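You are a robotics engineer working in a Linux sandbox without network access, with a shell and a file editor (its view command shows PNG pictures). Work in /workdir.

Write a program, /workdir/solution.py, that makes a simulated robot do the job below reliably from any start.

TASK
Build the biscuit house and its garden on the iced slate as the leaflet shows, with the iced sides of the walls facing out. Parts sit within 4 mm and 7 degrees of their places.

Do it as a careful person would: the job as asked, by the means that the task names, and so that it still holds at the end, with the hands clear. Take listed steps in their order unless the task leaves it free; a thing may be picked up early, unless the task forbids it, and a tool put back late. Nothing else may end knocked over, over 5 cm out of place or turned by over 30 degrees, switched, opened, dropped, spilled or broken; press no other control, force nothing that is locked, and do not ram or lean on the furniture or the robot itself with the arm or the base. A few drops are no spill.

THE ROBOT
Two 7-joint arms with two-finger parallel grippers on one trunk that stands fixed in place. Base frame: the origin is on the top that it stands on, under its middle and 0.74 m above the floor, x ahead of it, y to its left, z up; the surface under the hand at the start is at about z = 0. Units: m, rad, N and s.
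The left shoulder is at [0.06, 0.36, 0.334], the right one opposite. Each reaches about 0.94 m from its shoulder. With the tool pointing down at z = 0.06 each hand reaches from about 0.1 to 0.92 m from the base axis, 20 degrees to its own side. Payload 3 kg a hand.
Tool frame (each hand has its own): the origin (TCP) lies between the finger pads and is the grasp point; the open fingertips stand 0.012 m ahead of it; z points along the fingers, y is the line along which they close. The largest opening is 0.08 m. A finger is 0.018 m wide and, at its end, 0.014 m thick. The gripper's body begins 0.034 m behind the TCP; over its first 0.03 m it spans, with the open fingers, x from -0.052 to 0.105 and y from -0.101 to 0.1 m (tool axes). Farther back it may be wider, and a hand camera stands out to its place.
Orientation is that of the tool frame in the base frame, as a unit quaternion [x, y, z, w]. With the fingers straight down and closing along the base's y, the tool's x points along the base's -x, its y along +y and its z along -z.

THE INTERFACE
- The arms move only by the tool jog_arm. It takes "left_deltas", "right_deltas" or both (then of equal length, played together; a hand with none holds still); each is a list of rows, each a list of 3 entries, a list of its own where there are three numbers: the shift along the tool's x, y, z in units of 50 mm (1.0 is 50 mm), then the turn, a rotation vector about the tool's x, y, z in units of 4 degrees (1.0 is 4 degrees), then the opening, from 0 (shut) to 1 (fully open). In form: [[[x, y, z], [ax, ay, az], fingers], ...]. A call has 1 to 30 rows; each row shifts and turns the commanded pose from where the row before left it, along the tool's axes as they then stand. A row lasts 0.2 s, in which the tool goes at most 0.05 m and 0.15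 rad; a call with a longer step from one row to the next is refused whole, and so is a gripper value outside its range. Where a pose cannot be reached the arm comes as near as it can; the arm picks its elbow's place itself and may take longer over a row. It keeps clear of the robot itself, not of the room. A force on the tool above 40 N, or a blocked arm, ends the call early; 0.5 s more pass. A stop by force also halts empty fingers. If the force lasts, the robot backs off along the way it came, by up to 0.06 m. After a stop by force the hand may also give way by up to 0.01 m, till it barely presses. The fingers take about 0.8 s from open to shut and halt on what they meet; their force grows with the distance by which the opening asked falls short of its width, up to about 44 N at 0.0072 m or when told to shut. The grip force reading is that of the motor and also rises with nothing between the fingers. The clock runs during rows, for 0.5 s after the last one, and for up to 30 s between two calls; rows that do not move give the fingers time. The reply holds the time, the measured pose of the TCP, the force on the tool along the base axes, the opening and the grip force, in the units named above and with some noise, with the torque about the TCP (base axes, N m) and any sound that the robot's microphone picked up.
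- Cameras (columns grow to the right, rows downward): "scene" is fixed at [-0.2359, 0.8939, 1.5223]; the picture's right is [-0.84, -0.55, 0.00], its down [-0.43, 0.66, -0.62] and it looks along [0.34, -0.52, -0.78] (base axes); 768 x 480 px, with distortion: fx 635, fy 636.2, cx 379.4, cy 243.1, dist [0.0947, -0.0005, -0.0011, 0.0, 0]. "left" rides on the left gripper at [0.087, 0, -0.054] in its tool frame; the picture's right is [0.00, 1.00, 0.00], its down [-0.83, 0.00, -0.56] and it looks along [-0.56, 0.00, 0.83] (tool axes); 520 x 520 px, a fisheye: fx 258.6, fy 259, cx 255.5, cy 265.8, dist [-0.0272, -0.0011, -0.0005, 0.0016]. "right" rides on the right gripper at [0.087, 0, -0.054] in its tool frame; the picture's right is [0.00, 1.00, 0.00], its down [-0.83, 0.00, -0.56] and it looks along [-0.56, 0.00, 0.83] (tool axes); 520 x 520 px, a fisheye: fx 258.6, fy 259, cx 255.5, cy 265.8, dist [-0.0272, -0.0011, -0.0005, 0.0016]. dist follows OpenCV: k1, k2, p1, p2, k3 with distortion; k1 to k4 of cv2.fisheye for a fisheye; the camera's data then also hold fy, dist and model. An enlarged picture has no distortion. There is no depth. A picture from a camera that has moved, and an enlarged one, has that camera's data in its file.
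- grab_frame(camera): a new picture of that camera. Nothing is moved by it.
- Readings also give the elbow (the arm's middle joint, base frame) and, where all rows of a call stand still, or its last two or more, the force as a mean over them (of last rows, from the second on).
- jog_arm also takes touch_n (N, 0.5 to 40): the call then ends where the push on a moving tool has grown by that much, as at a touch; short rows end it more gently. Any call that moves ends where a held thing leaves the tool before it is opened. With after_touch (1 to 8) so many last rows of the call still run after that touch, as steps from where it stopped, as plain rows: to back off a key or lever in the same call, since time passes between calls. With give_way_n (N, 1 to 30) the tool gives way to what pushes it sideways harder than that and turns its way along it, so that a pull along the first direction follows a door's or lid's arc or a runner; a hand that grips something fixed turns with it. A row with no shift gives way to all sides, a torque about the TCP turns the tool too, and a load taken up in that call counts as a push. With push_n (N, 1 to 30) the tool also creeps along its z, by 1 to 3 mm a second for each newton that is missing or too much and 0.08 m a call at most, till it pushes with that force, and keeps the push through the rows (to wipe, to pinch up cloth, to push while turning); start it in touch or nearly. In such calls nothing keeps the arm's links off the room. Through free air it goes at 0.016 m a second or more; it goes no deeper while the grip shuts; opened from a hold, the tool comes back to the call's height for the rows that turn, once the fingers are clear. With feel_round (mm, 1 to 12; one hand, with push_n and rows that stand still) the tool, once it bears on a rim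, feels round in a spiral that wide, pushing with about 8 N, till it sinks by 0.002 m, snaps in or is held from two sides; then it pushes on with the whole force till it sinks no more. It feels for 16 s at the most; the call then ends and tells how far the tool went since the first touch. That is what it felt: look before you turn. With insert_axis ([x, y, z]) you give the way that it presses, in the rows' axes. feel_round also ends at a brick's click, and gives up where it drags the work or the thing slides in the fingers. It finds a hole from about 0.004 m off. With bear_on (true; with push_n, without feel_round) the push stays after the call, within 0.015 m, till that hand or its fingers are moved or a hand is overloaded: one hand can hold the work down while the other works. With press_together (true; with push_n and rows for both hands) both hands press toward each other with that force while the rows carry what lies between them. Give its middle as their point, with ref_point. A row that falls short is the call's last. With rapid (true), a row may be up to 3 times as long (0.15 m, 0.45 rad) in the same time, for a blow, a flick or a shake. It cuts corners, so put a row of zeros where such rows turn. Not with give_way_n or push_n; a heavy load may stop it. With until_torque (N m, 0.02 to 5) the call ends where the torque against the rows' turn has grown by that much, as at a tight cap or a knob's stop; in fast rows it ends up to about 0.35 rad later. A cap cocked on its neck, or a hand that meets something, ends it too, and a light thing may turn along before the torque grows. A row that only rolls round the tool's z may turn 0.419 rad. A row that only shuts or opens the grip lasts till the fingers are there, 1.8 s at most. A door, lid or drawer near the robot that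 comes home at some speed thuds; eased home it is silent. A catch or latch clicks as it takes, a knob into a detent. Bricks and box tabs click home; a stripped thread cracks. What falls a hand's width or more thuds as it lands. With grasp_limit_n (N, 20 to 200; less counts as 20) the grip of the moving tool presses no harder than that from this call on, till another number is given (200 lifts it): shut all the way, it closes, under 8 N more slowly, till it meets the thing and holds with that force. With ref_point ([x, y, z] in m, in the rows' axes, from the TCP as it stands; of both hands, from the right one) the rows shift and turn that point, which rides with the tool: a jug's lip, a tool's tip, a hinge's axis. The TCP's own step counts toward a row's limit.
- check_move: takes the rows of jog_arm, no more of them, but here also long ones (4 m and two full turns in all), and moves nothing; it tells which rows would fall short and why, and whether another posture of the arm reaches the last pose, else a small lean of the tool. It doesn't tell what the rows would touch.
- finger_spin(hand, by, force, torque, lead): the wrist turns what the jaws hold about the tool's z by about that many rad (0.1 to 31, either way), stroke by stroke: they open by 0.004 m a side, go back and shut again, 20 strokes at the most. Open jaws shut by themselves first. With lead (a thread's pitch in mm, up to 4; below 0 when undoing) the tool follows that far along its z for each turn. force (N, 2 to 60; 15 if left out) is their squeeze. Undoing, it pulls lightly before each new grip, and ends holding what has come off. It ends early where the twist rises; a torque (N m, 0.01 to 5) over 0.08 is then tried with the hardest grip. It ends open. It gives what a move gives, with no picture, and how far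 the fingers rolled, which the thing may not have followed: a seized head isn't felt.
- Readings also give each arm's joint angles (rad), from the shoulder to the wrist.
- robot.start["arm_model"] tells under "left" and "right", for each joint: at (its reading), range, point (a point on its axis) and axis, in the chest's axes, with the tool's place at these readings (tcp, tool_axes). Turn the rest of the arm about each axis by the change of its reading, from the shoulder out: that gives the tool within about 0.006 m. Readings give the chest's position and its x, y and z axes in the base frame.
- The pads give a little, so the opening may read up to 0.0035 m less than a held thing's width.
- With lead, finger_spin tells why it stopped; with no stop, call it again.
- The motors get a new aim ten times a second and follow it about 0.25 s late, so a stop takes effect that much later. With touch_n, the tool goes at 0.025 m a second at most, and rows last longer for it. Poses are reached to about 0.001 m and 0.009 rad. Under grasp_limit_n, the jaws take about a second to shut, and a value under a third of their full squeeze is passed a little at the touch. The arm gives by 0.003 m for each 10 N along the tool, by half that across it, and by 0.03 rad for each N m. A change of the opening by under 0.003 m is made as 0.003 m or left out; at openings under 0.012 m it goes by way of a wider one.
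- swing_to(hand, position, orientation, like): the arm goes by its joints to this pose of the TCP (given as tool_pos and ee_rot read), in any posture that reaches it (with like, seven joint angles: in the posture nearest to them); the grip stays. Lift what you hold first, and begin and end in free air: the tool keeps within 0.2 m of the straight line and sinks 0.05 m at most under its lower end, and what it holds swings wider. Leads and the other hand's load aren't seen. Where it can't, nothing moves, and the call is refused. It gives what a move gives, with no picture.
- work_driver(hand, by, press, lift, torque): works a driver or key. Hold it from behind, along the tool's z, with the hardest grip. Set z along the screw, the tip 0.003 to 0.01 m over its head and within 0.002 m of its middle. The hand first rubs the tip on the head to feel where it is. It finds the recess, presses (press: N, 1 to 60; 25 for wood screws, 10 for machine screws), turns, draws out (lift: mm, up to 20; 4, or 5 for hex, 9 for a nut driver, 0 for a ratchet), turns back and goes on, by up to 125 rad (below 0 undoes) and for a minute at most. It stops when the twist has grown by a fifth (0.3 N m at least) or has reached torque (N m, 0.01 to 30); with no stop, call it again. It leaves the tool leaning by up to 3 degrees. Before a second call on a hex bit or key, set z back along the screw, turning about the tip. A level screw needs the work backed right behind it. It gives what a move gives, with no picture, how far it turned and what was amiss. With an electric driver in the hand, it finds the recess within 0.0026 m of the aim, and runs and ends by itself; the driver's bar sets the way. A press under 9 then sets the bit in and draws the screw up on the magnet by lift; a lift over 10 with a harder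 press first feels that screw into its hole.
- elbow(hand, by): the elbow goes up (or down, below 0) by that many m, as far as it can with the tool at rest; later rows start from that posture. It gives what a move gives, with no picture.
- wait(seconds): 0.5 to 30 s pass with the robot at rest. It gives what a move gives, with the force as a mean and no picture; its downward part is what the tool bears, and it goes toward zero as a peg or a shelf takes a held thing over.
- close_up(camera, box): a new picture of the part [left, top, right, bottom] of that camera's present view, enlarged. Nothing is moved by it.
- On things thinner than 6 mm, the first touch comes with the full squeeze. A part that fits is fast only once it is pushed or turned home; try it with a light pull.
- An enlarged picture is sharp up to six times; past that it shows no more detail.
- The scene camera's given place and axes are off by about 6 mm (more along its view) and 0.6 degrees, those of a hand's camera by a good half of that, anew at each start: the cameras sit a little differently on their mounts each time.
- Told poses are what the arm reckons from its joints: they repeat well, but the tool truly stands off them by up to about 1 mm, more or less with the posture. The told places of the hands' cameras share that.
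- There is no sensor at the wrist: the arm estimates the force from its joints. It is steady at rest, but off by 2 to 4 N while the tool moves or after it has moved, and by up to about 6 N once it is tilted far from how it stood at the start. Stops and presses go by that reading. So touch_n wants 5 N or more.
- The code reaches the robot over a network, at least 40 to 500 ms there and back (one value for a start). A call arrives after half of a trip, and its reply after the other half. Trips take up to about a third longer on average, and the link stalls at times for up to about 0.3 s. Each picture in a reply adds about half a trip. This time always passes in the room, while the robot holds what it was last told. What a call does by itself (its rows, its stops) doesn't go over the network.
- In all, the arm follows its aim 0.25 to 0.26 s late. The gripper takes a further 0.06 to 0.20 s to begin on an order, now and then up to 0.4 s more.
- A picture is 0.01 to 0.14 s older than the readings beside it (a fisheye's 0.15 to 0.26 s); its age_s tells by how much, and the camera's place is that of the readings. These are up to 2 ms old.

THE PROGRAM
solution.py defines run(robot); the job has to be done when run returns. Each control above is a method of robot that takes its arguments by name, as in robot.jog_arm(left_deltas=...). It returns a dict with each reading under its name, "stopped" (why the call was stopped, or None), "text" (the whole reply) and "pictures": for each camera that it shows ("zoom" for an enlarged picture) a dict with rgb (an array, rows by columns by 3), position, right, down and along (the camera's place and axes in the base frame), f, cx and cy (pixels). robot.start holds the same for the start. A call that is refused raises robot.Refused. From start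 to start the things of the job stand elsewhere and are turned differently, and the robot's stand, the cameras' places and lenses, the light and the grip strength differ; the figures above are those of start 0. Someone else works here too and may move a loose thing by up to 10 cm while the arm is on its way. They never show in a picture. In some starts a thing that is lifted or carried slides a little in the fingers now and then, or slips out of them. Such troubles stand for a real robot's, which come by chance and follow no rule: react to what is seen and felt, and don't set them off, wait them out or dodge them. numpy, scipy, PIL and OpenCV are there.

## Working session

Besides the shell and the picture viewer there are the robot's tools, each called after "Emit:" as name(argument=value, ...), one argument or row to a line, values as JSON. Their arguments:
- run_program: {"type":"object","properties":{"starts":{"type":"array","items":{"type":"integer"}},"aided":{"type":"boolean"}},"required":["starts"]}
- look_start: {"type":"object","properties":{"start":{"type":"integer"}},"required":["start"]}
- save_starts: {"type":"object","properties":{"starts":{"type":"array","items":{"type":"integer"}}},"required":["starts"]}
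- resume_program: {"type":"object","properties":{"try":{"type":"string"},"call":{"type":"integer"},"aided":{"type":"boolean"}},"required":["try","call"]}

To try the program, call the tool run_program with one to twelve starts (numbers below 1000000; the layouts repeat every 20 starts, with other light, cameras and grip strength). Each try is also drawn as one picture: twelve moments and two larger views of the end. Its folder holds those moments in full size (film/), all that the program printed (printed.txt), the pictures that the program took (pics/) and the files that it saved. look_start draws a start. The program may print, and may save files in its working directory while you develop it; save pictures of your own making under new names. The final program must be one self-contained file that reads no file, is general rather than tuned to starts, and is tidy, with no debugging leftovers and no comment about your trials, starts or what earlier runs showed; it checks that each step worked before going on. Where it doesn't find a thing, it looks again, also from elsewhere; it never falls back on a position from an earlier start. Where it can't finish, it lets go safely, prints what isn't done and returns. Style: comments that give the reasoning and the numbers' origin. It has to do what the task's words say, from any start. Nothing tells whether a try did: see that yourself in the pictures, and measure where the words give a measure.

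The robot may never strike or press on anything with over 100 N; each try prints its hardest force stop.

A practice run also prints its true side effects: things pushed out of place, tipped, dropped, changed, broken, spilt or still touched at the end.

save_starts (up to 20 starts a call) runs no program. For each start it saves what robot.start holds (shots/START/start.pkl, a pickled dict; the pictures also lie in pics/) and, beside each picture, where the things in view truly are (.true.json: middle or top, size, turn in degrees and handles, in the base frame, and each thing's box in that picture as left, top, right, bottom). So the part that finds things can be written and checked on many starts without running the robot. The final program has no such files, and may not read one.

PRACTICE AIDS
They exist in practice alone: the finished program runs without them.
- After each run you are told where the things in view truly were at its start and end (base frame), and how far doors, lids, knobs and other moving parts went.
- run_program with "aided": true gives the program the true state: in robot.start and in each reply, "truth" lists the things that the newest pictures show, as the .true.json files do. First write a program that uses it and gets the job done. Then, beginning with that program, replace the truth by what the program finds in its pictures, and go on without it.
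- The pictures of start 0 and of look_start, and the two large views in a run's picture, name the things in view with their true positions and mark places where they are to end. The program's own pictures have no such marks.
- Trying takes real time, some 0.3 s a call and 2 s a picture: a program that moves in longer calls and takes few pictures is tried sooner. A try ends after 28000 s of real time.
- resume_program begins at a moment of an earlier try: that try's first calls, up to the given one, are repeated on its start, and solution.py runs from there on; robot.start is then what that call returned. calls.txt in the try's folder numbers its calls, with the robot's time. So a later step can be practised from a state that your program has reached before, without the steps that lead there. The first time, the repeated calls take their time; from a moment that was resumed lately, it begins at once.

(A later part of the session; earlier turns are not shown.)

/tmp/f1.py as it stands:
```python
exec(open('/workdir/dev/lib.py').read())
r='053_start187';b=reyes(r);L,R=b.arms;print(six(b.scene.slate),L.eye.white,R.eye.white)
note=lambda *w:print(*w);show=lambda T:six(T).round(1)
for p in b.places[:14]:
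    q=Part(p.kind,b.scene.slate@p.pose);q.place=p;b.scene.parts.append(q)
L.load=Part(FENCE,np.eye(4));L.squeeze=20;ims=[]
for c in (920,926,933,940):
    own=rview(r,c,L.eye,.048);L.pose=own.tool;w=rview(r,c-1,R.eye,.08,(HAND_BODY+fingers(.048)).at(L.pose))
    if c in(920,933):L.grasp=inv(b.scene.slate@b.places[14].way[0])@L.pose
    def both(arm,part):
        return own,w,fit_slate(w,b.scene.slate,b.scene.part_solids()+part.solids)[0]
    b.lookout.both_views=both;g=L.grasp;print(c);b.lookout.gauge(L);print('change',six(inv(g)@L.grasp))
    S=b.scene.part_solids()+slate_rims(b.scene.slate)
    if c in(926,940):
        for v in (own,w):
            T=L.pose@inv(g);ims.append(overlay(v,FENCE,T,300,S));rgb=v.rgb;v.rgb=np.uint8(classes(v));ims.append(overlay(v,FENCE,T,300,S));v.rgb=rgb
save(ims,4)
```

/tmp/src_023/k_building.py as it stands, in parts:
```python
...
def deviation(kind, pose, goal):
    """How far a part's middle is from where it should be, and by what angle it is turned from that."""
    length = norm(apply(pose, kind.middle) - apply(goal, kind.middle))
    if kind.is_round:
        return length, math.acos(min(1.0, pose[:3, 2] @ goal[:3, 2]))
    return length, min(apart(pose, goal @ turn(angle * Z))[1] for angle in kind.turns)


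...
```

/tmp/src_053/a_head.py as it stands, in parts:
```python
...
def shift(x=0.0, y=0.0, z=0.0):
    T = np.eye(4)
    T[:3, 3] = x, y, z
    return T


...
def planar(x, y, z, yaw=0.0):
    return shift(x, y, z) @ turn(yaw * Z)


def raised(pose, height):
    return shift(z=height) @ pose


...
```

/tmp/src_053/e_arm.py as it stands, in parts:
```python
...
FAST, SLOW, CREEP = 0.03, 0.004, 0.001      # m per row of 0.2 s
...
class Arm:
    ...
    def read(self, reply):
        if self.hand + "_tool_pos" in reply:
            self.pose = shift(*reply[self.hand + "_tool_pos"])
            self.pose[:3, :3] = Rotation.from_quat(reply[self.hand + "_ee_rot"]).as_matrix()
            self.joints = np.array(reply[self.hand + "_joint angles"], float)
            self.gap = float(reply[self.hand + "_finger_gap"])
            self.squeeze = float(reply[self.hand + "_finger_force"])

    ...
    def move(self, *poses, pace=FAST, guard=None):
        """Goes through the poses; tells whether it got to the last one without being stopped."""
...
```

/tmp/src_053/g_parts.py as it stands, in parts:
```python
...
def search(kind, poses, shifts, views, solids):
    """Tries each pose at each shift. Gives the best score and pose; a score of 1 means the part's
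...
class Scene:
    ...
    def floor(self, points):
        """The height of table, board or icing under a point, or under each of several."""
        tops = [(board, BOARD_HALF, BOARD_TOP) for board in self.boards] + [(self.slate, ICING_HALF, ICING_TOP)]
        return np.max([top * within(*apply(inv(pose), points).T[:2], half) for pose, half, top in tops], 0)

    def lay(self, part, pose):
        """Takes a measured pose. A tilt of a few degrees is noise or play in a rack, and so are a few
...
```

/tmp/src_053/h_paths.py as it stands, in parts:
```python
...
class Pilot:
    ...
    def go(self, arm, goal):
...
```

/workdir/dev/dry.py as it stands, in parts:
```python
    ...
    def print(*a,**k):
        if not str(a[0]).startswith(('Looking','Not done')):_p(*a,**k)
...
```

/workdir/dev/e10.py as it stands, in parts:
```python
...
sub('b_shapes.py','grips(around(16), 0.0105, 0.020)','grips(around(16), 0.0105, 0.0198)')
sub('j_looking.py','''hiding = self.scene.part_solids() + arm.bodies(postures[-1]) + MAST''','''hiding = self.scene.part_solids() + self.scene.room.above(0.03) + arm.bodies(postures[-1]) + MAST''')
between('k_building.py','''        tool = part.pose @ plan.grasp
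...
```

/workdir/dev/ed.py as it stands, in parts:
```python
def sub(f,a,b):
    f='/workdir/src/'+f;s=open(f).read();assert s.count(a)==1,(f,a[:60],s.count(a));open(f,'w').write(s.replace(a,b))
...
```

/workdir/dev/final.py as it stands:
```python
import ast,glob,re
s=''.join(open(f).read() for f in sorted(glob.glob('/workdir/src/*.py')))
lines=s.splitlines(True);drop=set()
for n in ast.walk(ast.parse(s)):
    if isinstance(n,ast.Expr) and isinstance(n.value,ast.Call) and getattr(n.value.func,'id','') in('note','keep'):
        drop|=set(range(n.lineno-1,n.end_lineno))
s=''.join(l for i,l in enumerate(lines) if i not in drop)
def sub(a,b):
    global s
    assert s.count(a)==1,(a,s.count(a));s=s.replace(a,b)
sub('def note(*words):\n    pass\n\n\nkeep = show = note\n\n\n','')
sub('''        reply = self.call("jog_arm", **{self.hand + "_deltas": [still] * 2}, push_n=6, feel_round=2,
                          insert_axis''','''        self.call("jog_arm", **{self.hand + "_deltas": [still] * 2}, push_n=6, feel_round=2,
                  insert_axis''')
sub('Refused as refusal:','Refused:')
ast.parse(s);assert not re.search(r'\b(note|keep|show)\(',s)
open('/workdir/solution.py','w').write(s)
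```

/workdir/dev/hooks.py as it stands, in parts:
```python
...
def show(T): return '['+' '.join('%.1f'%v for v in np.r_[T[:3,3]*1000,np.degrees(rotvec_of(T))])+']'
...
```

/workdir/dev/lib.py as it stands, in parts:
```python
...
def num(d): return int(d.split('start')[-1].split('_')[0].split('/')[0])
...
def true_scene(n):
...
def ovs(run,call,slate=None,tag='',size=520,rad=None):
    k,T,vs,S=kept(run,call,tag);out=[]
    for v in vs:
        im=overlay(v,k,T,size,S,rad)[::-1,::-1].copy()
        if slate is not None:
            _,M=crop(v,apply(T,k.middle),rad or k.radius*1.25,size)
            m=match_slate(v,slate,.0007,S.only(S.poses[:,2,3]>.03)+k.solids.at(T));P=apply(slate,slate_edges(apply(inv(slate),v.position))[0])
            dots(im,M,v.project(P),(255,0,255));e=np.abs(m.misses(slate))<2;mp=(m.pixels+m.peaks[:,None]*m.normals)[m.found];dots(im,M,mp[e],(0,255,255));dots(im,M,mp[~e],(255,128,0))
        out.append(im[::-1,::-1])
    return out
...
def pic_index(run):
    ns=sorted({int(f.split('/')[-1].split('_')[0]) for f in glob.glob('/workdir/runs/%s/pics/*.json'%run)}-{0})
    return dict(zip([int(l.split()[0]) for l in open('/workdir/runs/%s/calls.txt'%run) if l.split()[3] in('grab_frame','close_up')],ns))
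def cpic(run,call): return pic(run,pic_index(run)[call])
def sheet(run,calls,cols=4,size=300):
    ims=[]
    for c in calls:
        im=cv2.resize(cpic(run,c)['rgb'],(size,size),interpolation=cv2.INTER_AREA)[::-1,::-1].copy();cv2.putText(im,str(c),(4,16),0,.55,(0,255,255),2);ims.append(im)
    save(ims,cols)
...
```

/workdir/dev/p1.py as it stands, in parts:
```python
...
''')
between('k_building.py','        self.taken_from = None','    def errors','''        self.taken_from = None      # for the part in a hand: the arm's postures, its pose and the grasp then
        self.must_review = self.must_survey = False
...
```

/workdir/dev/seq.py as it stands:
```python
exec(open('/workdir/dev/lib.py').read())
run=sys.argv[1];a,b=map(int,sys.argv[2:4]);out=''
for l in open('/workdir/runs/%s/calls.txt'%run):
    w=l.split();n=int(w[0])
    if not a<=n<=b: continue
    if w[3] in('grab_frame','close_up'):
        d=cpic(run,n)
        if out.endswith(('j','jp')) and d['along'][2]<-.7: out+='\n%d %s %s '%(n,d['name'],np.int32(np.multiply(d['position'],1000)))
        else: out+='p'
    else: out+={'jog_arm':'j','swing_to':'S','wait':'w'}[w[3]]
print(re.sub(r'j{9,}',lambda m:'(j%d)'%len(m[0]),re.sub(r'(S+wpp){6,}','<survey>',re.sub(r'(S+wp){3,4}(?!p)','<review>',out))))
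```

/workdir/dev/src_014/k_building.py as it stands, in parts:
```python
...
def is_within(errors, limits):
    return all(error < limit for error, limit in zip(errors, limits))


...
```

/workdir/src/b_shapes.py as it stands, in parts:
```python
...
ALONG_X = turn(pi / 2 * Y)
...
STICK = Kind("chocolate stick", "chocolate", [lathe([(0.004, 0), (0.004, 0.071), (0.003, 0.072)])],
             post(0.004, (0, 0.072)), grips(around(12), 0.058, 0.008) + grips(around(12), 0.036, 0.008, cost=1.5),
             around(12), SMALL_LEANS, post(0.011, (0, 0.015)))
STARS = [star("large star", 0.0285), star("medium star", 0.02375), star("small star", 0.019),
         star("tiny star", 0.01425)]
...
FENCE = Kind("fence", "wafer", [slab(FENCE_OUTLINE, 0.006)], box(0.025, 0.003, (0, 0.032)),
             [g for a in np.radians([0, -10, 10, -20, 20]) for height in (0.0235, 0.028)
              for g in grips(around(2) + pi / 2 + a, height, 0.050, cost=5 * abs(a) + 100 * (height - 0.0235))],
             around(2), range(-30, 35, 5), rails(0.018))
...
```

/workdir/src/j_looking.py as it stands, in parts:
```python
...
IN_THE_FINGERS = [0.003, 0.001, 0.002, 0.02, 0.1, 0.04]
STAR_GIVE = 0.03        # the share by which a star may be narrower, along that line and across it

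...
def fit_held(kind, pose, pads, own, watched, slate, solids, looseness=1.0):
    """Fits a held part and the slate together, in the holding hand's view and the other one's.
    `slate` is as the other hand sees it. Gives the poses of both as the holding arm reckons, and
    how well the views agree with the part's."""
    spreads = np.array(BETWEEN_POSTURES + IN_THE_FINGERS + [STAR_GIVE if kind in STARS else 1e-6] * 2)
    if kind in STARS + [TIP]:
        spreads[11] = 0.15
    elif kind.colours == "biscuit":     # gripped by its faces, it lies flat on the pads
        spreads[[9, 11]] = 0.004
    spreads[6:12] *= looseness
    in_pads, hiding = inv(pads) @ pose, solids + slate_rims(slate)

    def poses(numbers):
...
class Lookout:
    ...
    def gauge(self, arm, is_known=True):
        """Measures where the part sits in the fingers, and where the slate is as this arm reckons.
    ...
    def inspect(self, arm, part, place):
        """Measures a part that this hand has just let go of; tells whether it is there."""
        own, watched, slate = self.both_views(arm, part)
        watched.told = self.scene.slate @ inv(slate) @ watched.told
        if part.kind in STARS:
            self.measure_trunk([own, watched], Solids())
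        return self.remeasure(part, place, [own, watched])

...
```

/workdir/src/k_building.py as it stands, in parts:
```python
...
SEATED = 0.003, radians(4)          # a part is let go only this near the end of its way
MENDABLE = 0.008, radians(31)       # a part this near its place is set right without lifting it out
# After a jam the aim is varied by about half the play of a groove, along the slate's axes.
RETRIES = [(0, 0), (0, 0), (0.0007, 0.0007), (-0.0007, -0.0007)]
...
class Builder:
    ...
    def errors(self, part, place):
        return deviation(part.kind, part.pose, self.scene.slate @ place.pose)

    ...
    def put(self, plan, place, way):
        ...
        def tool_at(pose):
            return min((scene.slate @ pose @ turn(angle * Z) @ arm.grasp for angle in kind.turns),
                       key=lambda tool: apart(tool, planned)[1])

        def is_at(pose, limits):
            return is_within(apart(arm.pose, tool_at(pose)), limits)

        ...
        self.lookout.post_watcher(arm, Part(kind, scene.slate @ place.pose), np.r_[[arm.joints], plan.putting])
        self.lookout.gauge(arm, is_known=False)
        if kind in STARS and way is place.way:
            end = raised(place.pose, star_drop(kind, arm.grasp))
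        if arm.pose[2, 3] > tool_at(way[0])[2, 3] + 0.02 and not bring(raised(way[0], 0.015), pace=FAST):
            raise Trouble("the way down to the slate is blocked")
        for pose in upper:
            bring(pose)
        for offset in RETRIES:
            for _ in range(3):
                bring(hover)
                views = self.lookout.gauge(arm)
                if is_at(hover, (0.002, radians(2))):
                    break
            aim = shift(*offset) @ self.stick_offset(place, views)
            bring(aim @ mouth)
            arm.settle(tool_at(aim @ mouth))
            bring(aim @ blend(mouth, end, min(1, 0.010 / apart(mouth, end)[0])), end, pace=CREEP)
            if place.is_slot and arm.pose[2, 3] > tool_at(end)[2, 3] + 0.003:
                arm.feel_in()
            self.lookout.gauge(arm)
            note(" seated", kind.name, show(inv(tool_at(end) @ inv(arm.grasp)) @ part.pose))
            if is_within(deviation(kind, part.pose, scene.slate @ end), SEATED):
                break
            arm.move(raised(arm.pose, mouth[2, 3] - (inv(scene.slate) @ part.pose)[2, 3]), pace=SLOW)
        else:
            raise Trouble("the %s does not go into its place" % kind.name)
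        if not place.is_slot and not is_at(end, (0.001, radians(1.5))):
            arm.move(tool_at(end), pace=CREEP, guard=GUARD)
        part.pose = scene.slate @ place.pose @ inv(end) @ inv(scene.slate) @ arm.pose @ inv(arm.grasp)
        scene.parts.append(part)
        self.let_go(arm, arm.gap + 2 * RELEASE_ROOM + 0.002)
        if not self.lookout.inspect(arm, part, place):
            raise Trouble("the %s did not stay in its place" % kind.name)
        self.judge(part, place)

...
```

View /workdir/pics/m.png

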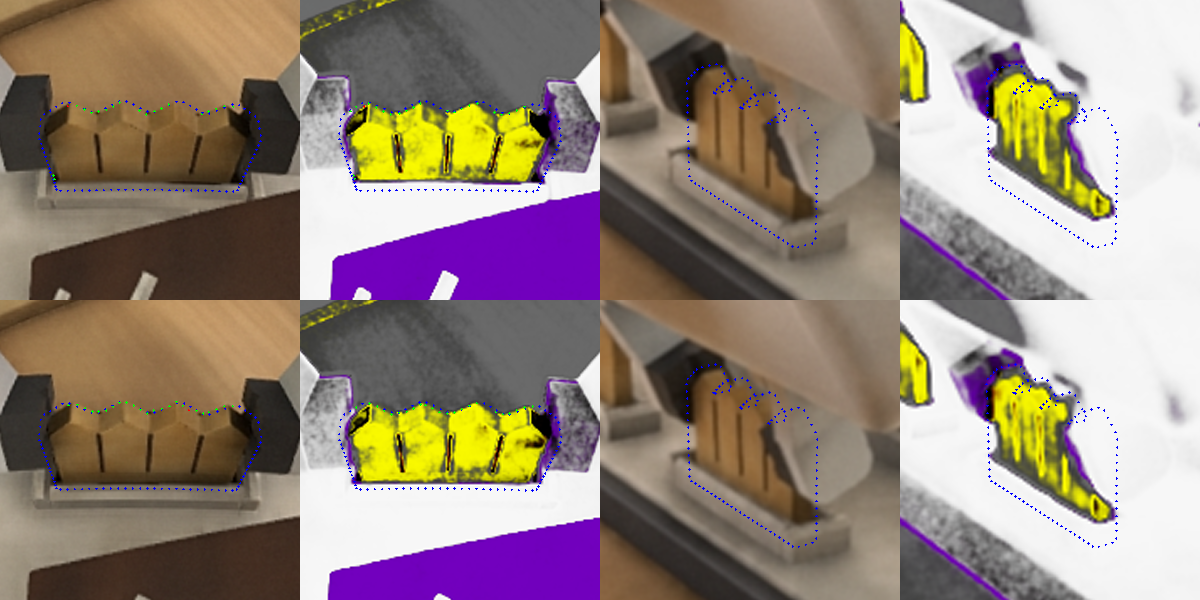

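```bash
cd /workdir && export OMP_NUM_THREADS=1 && python - <<'E'
exec(open('/workdir/dev/ed.py').read())
sub('j_looking.py','''STAR_GIVE = 0.03        # the share by which a star may be narrower, along that line and across it''','''GIVE = 0.03     # the share by which a star or a fence may be narrower, along that line and across it''')
sub('j_looking.py','''[STAR_GIVE if kind in STARS else 1e-6] * 2)''','''[GIVE if kind in STARS + [FENCE] else 1e-6] * 2)''')
sub('k_building.py','''        for offset in RETRIES:
            for _ in range(3):''','''        went_down = None        # the grasp with which the hand last got to the end of the way
        for offset in RETRIES:
            for _ in range(3):''')
sub('k_building.py','''            self.lookout.gauge(arm)
            note(" seated", kind.name, show(inv(tool_at(end) @ inv(arm.grasp)) @ part.pose))
            if is_within(deviation(kind, part.pose, scene.slate @ end), SEATED):
                break
            arm.move(raised(arm.pose, mouth[2, 3] - (inv(scene.slate) @ part.pose)[2, 3]), pace=SLOW)
''','''            # Down there, much of the part is hidden. So a doubt is settled by a look from higher up:
            # a part that has been all the way down and has not moved in the fingers does go in.
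            grasp, is_down = arm.grasp, is_at(end, SEATED)
            if is_down and went_down is not None and is_within(deviation(kind, inv(went_down), inv(grasp)), UNMOVED):
                break
            self.lookout.gauge(arm)
            note(" seated", kind.name, show(inv(tool_at(end) @ inv(arm.grasp)) @ part.pose))
            if is_within(deviation(kind, part.pose, scene.slate @ end), SEATED):
                break
            arm.move(raised(arm.pose, mouth[2, 3] - (inv(scene.slate) @ part.pose)[2, 3]), pace=SLOW)
            if is_down:
                arm.grasp = went_down = grasp
''')
sub('k_building.py','''MENDABLE = 0.008''','''UNMOVED = 0.002, radians(3)         # two measurements of the same grasp agree this well
MENDABLE = 0.008''')
sub('k_building.py','''        if not self.lookout.inspect(arm, part, place):
            raise''','''        if not (self.lookout.inspect(arm, part, place) and is_within(self.errors(part, place), MENDABLE)):
            raise''')
E
python /tmp/f1.py; python dev/seq.py 053_start176 300 1050 | cut -c1-110; grep -h "seated" runs/04[89]*/log.txt runs/052*/log.txt | python -c "
import sys,re,numpy as np
for l in sys.stdin:
    v=np.array(re.search(r'\[(.*)\]',l)[1].split(),float)
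    if np.linalg.norm(v[:3])>3 or np.linalg.norm(v[3:])>4: print(l.strip())"
```

```text
[318.38  51.44   0.02   0.    -0.   -27.95] [175.9334 165.3125 146.6546] [174.6115 160.8027 142.1882]
920
  held [(143, 1.0), (79, 0.77), (46, 0.65)] [1.3, -0.1, -0.5, 0.1, -0.1, 0.1, 0.6, -0.0, -0.2, 0.0, 0.0, -0.3, -6.2, -1.2]
  held [(143, 1.0), (78, 0.76), (46, 0.63)] [1.2, 0.0, -0.4, 0.0, -0.1, 0.1, 0.8, -0.4, -0.5, 0.3, -0.1, -0.7, -5.0, -0.7]
change [-0.61  0.05  0.21 -0.03 -0.    0.27]
926
  held [(106, 0.99), (41, 0.59), (4, 0.0)] [1.4, -0.4, 0.4, -0.0, 0.0, 0.2, -0.1, 0.0, 0.2, 0.1, -0.3, -0.1, -3.3, -0.2]
  held [(108, 0.99), (40, 0.88), (12, 0.25)] [1.4, -0.4, 0.4, -0.0, 0.0, 0.2, -2.5, 0.6, 1.7, -0.1, -5.8, -0.0, -4.7, -0.4]
  held [(91, 1.0), (72, 0.56), (30, 0.8)] [1.1, -0.5, 0.6, -0.0, 0.0, 0.3, 0.1, 0.2, 2.4, 0.4, 7.9, 1.4, -2.6, 0.1]
change [ 1.94 -0.58 -1.95  0.07  5.82  0.02]
933
  held [(145, 0.99), (91, 0.92), (48, 0.96)] [1.3, -0.5, -0.3, -0.0, -0.0, 0.2, -0.2, 0.1, 0.1, 0.0, 0.8, 0.1, -9.9, -1.0]
change [ 0.22 -0.07 -0.08 -0.   -0.81 -0.08]
940
  held [(122, 0.98), (60, 0.88), (11, 0.92)] [1.6, -0.9, 0.3, -0.1, -0.0, 0.2, -0.1, 0.1, 0.0, 0.0, 0.3, 0.2, -9.8, -1.0]
change [ 0.08 -0.07 -0.03 -0.01 -0.26 -0.16]
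(j11)
311 zoom [ 420 -328  175] jjjjjjjjSSwppjjppjjjjjppjjjppjSSS(j20)
365 zoom [ 452 -132  190] jjjjjSSSjSSwppjjp
383 left [ 83  95 172] jjjjjp
390 left [ 91  98 157] jjjp
395 left [ 79  77 212] jj<review>S(j13)
427 zoom [257 438 194] (j13)S(j11)
453 zoom [256 431 193] (j10)SSSSSwppj<review><survey>S(j13)
537 zoom [255 437 187] (j12)SSwppj<review><survey>S(j12)
619 zoom [255 422 188] (j9)SSwppj<review><survey>S(j26)
712 zoom [255 434 185] (j12)SSwppj<review><survey>S(j9)pjS(j9)pjS(j10)
816 zoom [255 436 194] jS(j9)pjS(j9)
840 zoom [256 437 195] jSjjjjjjpjS(j11)
863 zoom [256 437 195] jSjjjjjjp(j12)SSwppj<review><survey>S(j14)
956 zoom [255 421 187] (j9)SSwppj<review><survey>S(j9)
1032 zoom [255 446 184] (j11)SSwppjS
762  seated fence [-0.4 0.8 -0.8 3.8 -0.6 1.1]
806  seated fence [-0.8 -3.6 -0.6 -4.0 0.6 -0.2]
818  seated fence [-0.9 -2.9 -1.2 -3.7 0.4 -0.3]
930  seated fence [-0.9 0.0 -0.7 -4.3 -0.4 0.8]
653  seated tiny star [0.7 0.1 -1.2 1.1 -1.4 3.8]
809  seated snowman [2.0 0.5 -2.6 0.6 -0.7 0.1]
840  seated fence [-0.1 -2.1 9.7 -12.7 0.2 0.1]
930  seated fence [1.2 2.7 -1.1 0.5 0.2 0.2]
942  seated fence [-1.4 3.1 -1.1 0.3 0.2 0.4]
954  seated fence [0.2 3.5 -1.2 -0.0 0.1 0.1]
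966  seated fence [-1.3 3.3 -1.3 -0.1 0.0 0.1]
1055  seated fence [-0.3 -2.3 -2.1 -1.3 0.5 -1.2]
691  seated small star [3.0 -1.0 36.4 0.0 0.2 -0.1]
702  seated small star [2.5 -1.8 36.3 0.4 0.2 0.2]
713  seated small star [3.5 -1.2 36.3 0.2 0.5 -0.1]
724  seated small star [2.5 -2.9 36.3 0.1 -0.2 0.3]
723  seated fence [0.5 -3.0 0.2 -0.7 -0.1 0.2]
```

```bash
cd /workdir && export OMP_NUM_THREADS=1 && python dev/seq.py 053_start176 1050 1170 | cut -c1-110; python - <<'E'
exec(open('/workdir/dev/lib.py').read())
r='053_start176';I=list(pic_index(r));nx=lambda c,k=2:I[I.index(c)+k]
last=[c for c in I if 1090<c<1150];print(last)
sheet(r,[427,453,nx(453),537,619,712,816,840,956,1032]+last[-7:][:0]+[c for c in last if cpic(r,c)['position'][2]<.2][:2])
E
```

```text
<review><survey>Sjjjjjj
1107 zoom [254 413 189] (j11)SSwppjjp
1127 left [207 145 229] jjjjp
1133 left [208 146 215] jjjp
1138 left [208 146 275] Sj
1141 zoom [ 501 -420  185] jjjjjjjSSjSwppjjp
1159 right [430 141 155] jjjjjp
1166 right [430 141 132] jjjp
[1091, 1094, 1095, 1098, 1099, 1107, 1122, 1123, 1126, 1127, 1132, 1133, 1137, 1138, 1141]
```

View /workdir/pics/m.png

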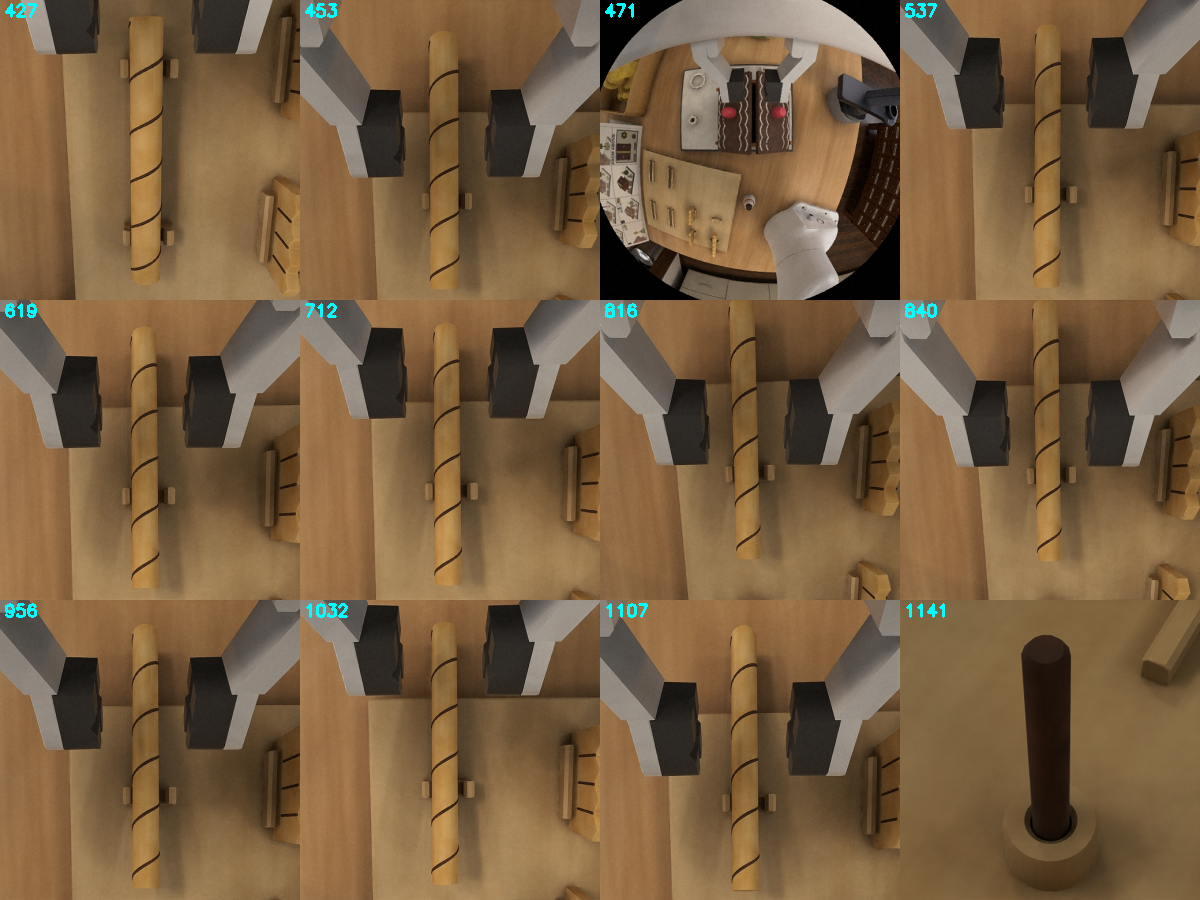

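```bash
cd /workdir && export OMP_NUM_THREADS=1 && python - <<'E'
exec(open('/workdir/dev/ed.py').read())
sub('j_looking.py','''GIVE = 0.03     # the share by which a star or a fence may be narrower, along that line and across it''','''# The share by which a part may be squeezed narrower, along that line and across it.
GIVE = {FENCE: 0.06, **dict.fromkeys(STARS, 0.03)}''')
sub('j_looking.py','''[GIVE if kind in STARS + [FENCE] else 1e-6] * 2)''','''[GIVE.get(kind, 1e-6)] * 2)''')
E
python /tmp/f1.py | cut -c1-150; cat > /tmp/e3.py <<'E'
import sys;sys.path.insert(0,'/workdir/dev');sys.path.insert(0,'/tmp')
import lib,e2
from lib import *
old=lib.builder
def mk(x,y,yaw):
    def b2(run,call):
        b,P=old(run,call);b.scene.racks=true_scene(num(run)).racks
        s=next(p for p in b.scene.parts if p.kind is STICK);z=b.scene.floor(np.array([x,y,0]))
        b.scene.lay(s,planar(x,y,z+.004,radians(yaw))@ALONG_X@shift(*-STICK.middle));return b,P
    return b2
c=int(re.search(r'(\d+) == FILL choc',open('/workdir/runs/052_start163/log.txt').read())[1])
for a in eval(sys.argv[1]):
    e2.builder=mk(*a);e2.go('052_start163',c,8)
E
(timeout 400 python /tmp/e3.py "[(.398,-.149,-52)]" > /tmp/o1 2>&1 &  timeout 400 python /tmp/e3.py "[(.446,-.125,-75)]" > /tmp/o2 2>&1; wait); cut -c1-150 /tmp/o1 /tmp/o2
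```

```text
[318.38  51.44   0.02   0.    -0.   -27.95] [175.9334 165.3125 146.6546] [174.6115 160.8027 142.1882]
920
  held [(142, 0.99), (91, 0.91), (55, 0.87)] [1.1, -0.1, -0.4, 0.0, -0.1, 0.1, 0.7, 0.6, -0.1, -0.2, 0.4, -0.2, -9.9, -8.3]
change [-0.69 -0.55  0.11  0.23 -0.36  0.23]
926
  held [(92, 1.0), (60, 0.82), (12, 1.0)] [1.0, -0.4, 0.5, 0.0, -0.0, 0.3, 0.1, 0.1, 0.1, -0.1, 0.4, 0.1, -11.0, -2.1]
change [-0.1  -0.14 -0.07  0.06 -0.44 -0.06]
933
  held [(147, 0.99), (91, 0.91), (48, 0.98)] [1.2, -0.4, -0.2, -0.1, -0.0, 0.2, -0.0, 0.1, 0.2, -0.0, 1.0, 0.1, -10.5, -2.0]
change [ 0.11 -0.13 -0.16  0.04 -0.98 -0.11]
940
  held [(122, 0.98), (60, 0.88), (11, 0.92)] [1.6, -0.7, 0.2, -0.1, -0.0, 0.2, 0.1, 0.1, -0.0, -0.0, 0.6, 0.1, -10.7, -1.6]
change [-0.06 -0.08  0.04  0.   -0.64 -0.12]
052_start163 chocolate stick [('chocolate stick', array([ 376., -121.,   14.,   96.,  -47.,   96.]))]
   SHOVE [0.0078 0.029  0.    ] 0.005
   t 12
   t 13
   SHOVE None 0.005
   PLAN chocolate stick left 7.61 [  12.    0.   37.   -0. -110.    0.]
   t 19
052_start163 chocolate stick [('chocolate stick', array([437., -90.,  14.,  80., -62.,  80.]))]
   SHOVE [-0.0259 -0.0966  0.    ] 0.005
   t 8
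   PLAN chocolate stick right 3.16 [  13.    0.   60. -163.    0.   76.]
   t 10
```

```bash
cd /workdir && python dev/final.py && python -c "import ast;ast.parse(open('solution.py').read())" && wc -l solution.py && diff /tmp/final_053.py solution.py
```

```text
2909 solution.py
349c349
<             box(0.035, 0.065, (-0.008, 0)), rest=0.008, pinches=FIRM_PINCH)
---
>             union(box(0.031, 0.005, (-0.008, 0)).at(shift(y=y)) for y in (-0.04, 0.04)), rest=0.008, pinches=FIRM_PINCH)
2100c2100,2101
< STAR_GIVE = 0.03        # the share by which a star may be narrower, along that line and across it
---
> # The share by which a part may be squeezed narrower, along that line and across it.
> GIVE = {FENCE: 0.06, **dict.fromkeys(STARS, 0.03)}
2122c2123
<     spreads = np.array(BETWEEN_POSTURES + IN_THE_FINGERS + [STAR_GIVE if kind in STARS else 1e-6] * 2)
---
>     spreads = np.array(BETWEEN_POSTURES + IN_THE_FINGERS + [GIVE.get(kind, 1e-6)] * 2)
2414a2416
> UNMOVED = 0.002, radians(3)         # two measurements of the same grasp agree this well
2610,2611c2612,2613
<         return sorted((other for other in self.scene.parts if other.kind.is_loose and not other.place and other is not part),
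<                       key=lambda other: norm(other.middle - part.middle))
---
>         loose = [other for other in self.scene.parts if other.kind.is_loose and not other.place and other is not part]
>         return sorted(loose, key=lambda other: norm(other.middle - part.middle))
2811a2814
>         went_down = None        # the grasp with which the hand last got to the end of the way
2823a2827,2831
>             # Down there, much of the part is hidden. So a doubt is settled by a look from higher up:
>             # a part that has been all the way down and has not moved in the fingers does go in.
>             grasp, is_down = arm.grasp, is_at(end, SEATED)
>             if is_down and went_down is not None and is_within(deviation(kind, inv(went_down), inv(grasp)), UNMOVED):
>                 break
2827a2836,2837
>             if is_down:
>                 arm.grasp = went_down = grasp
2835c2845
<         if not self.lookout.inspect(arm, part, place):
---
>         if not (self.lookout.inspect(arm, part, place) and is_within(self.errors(part, place), MENDABLE)):
```

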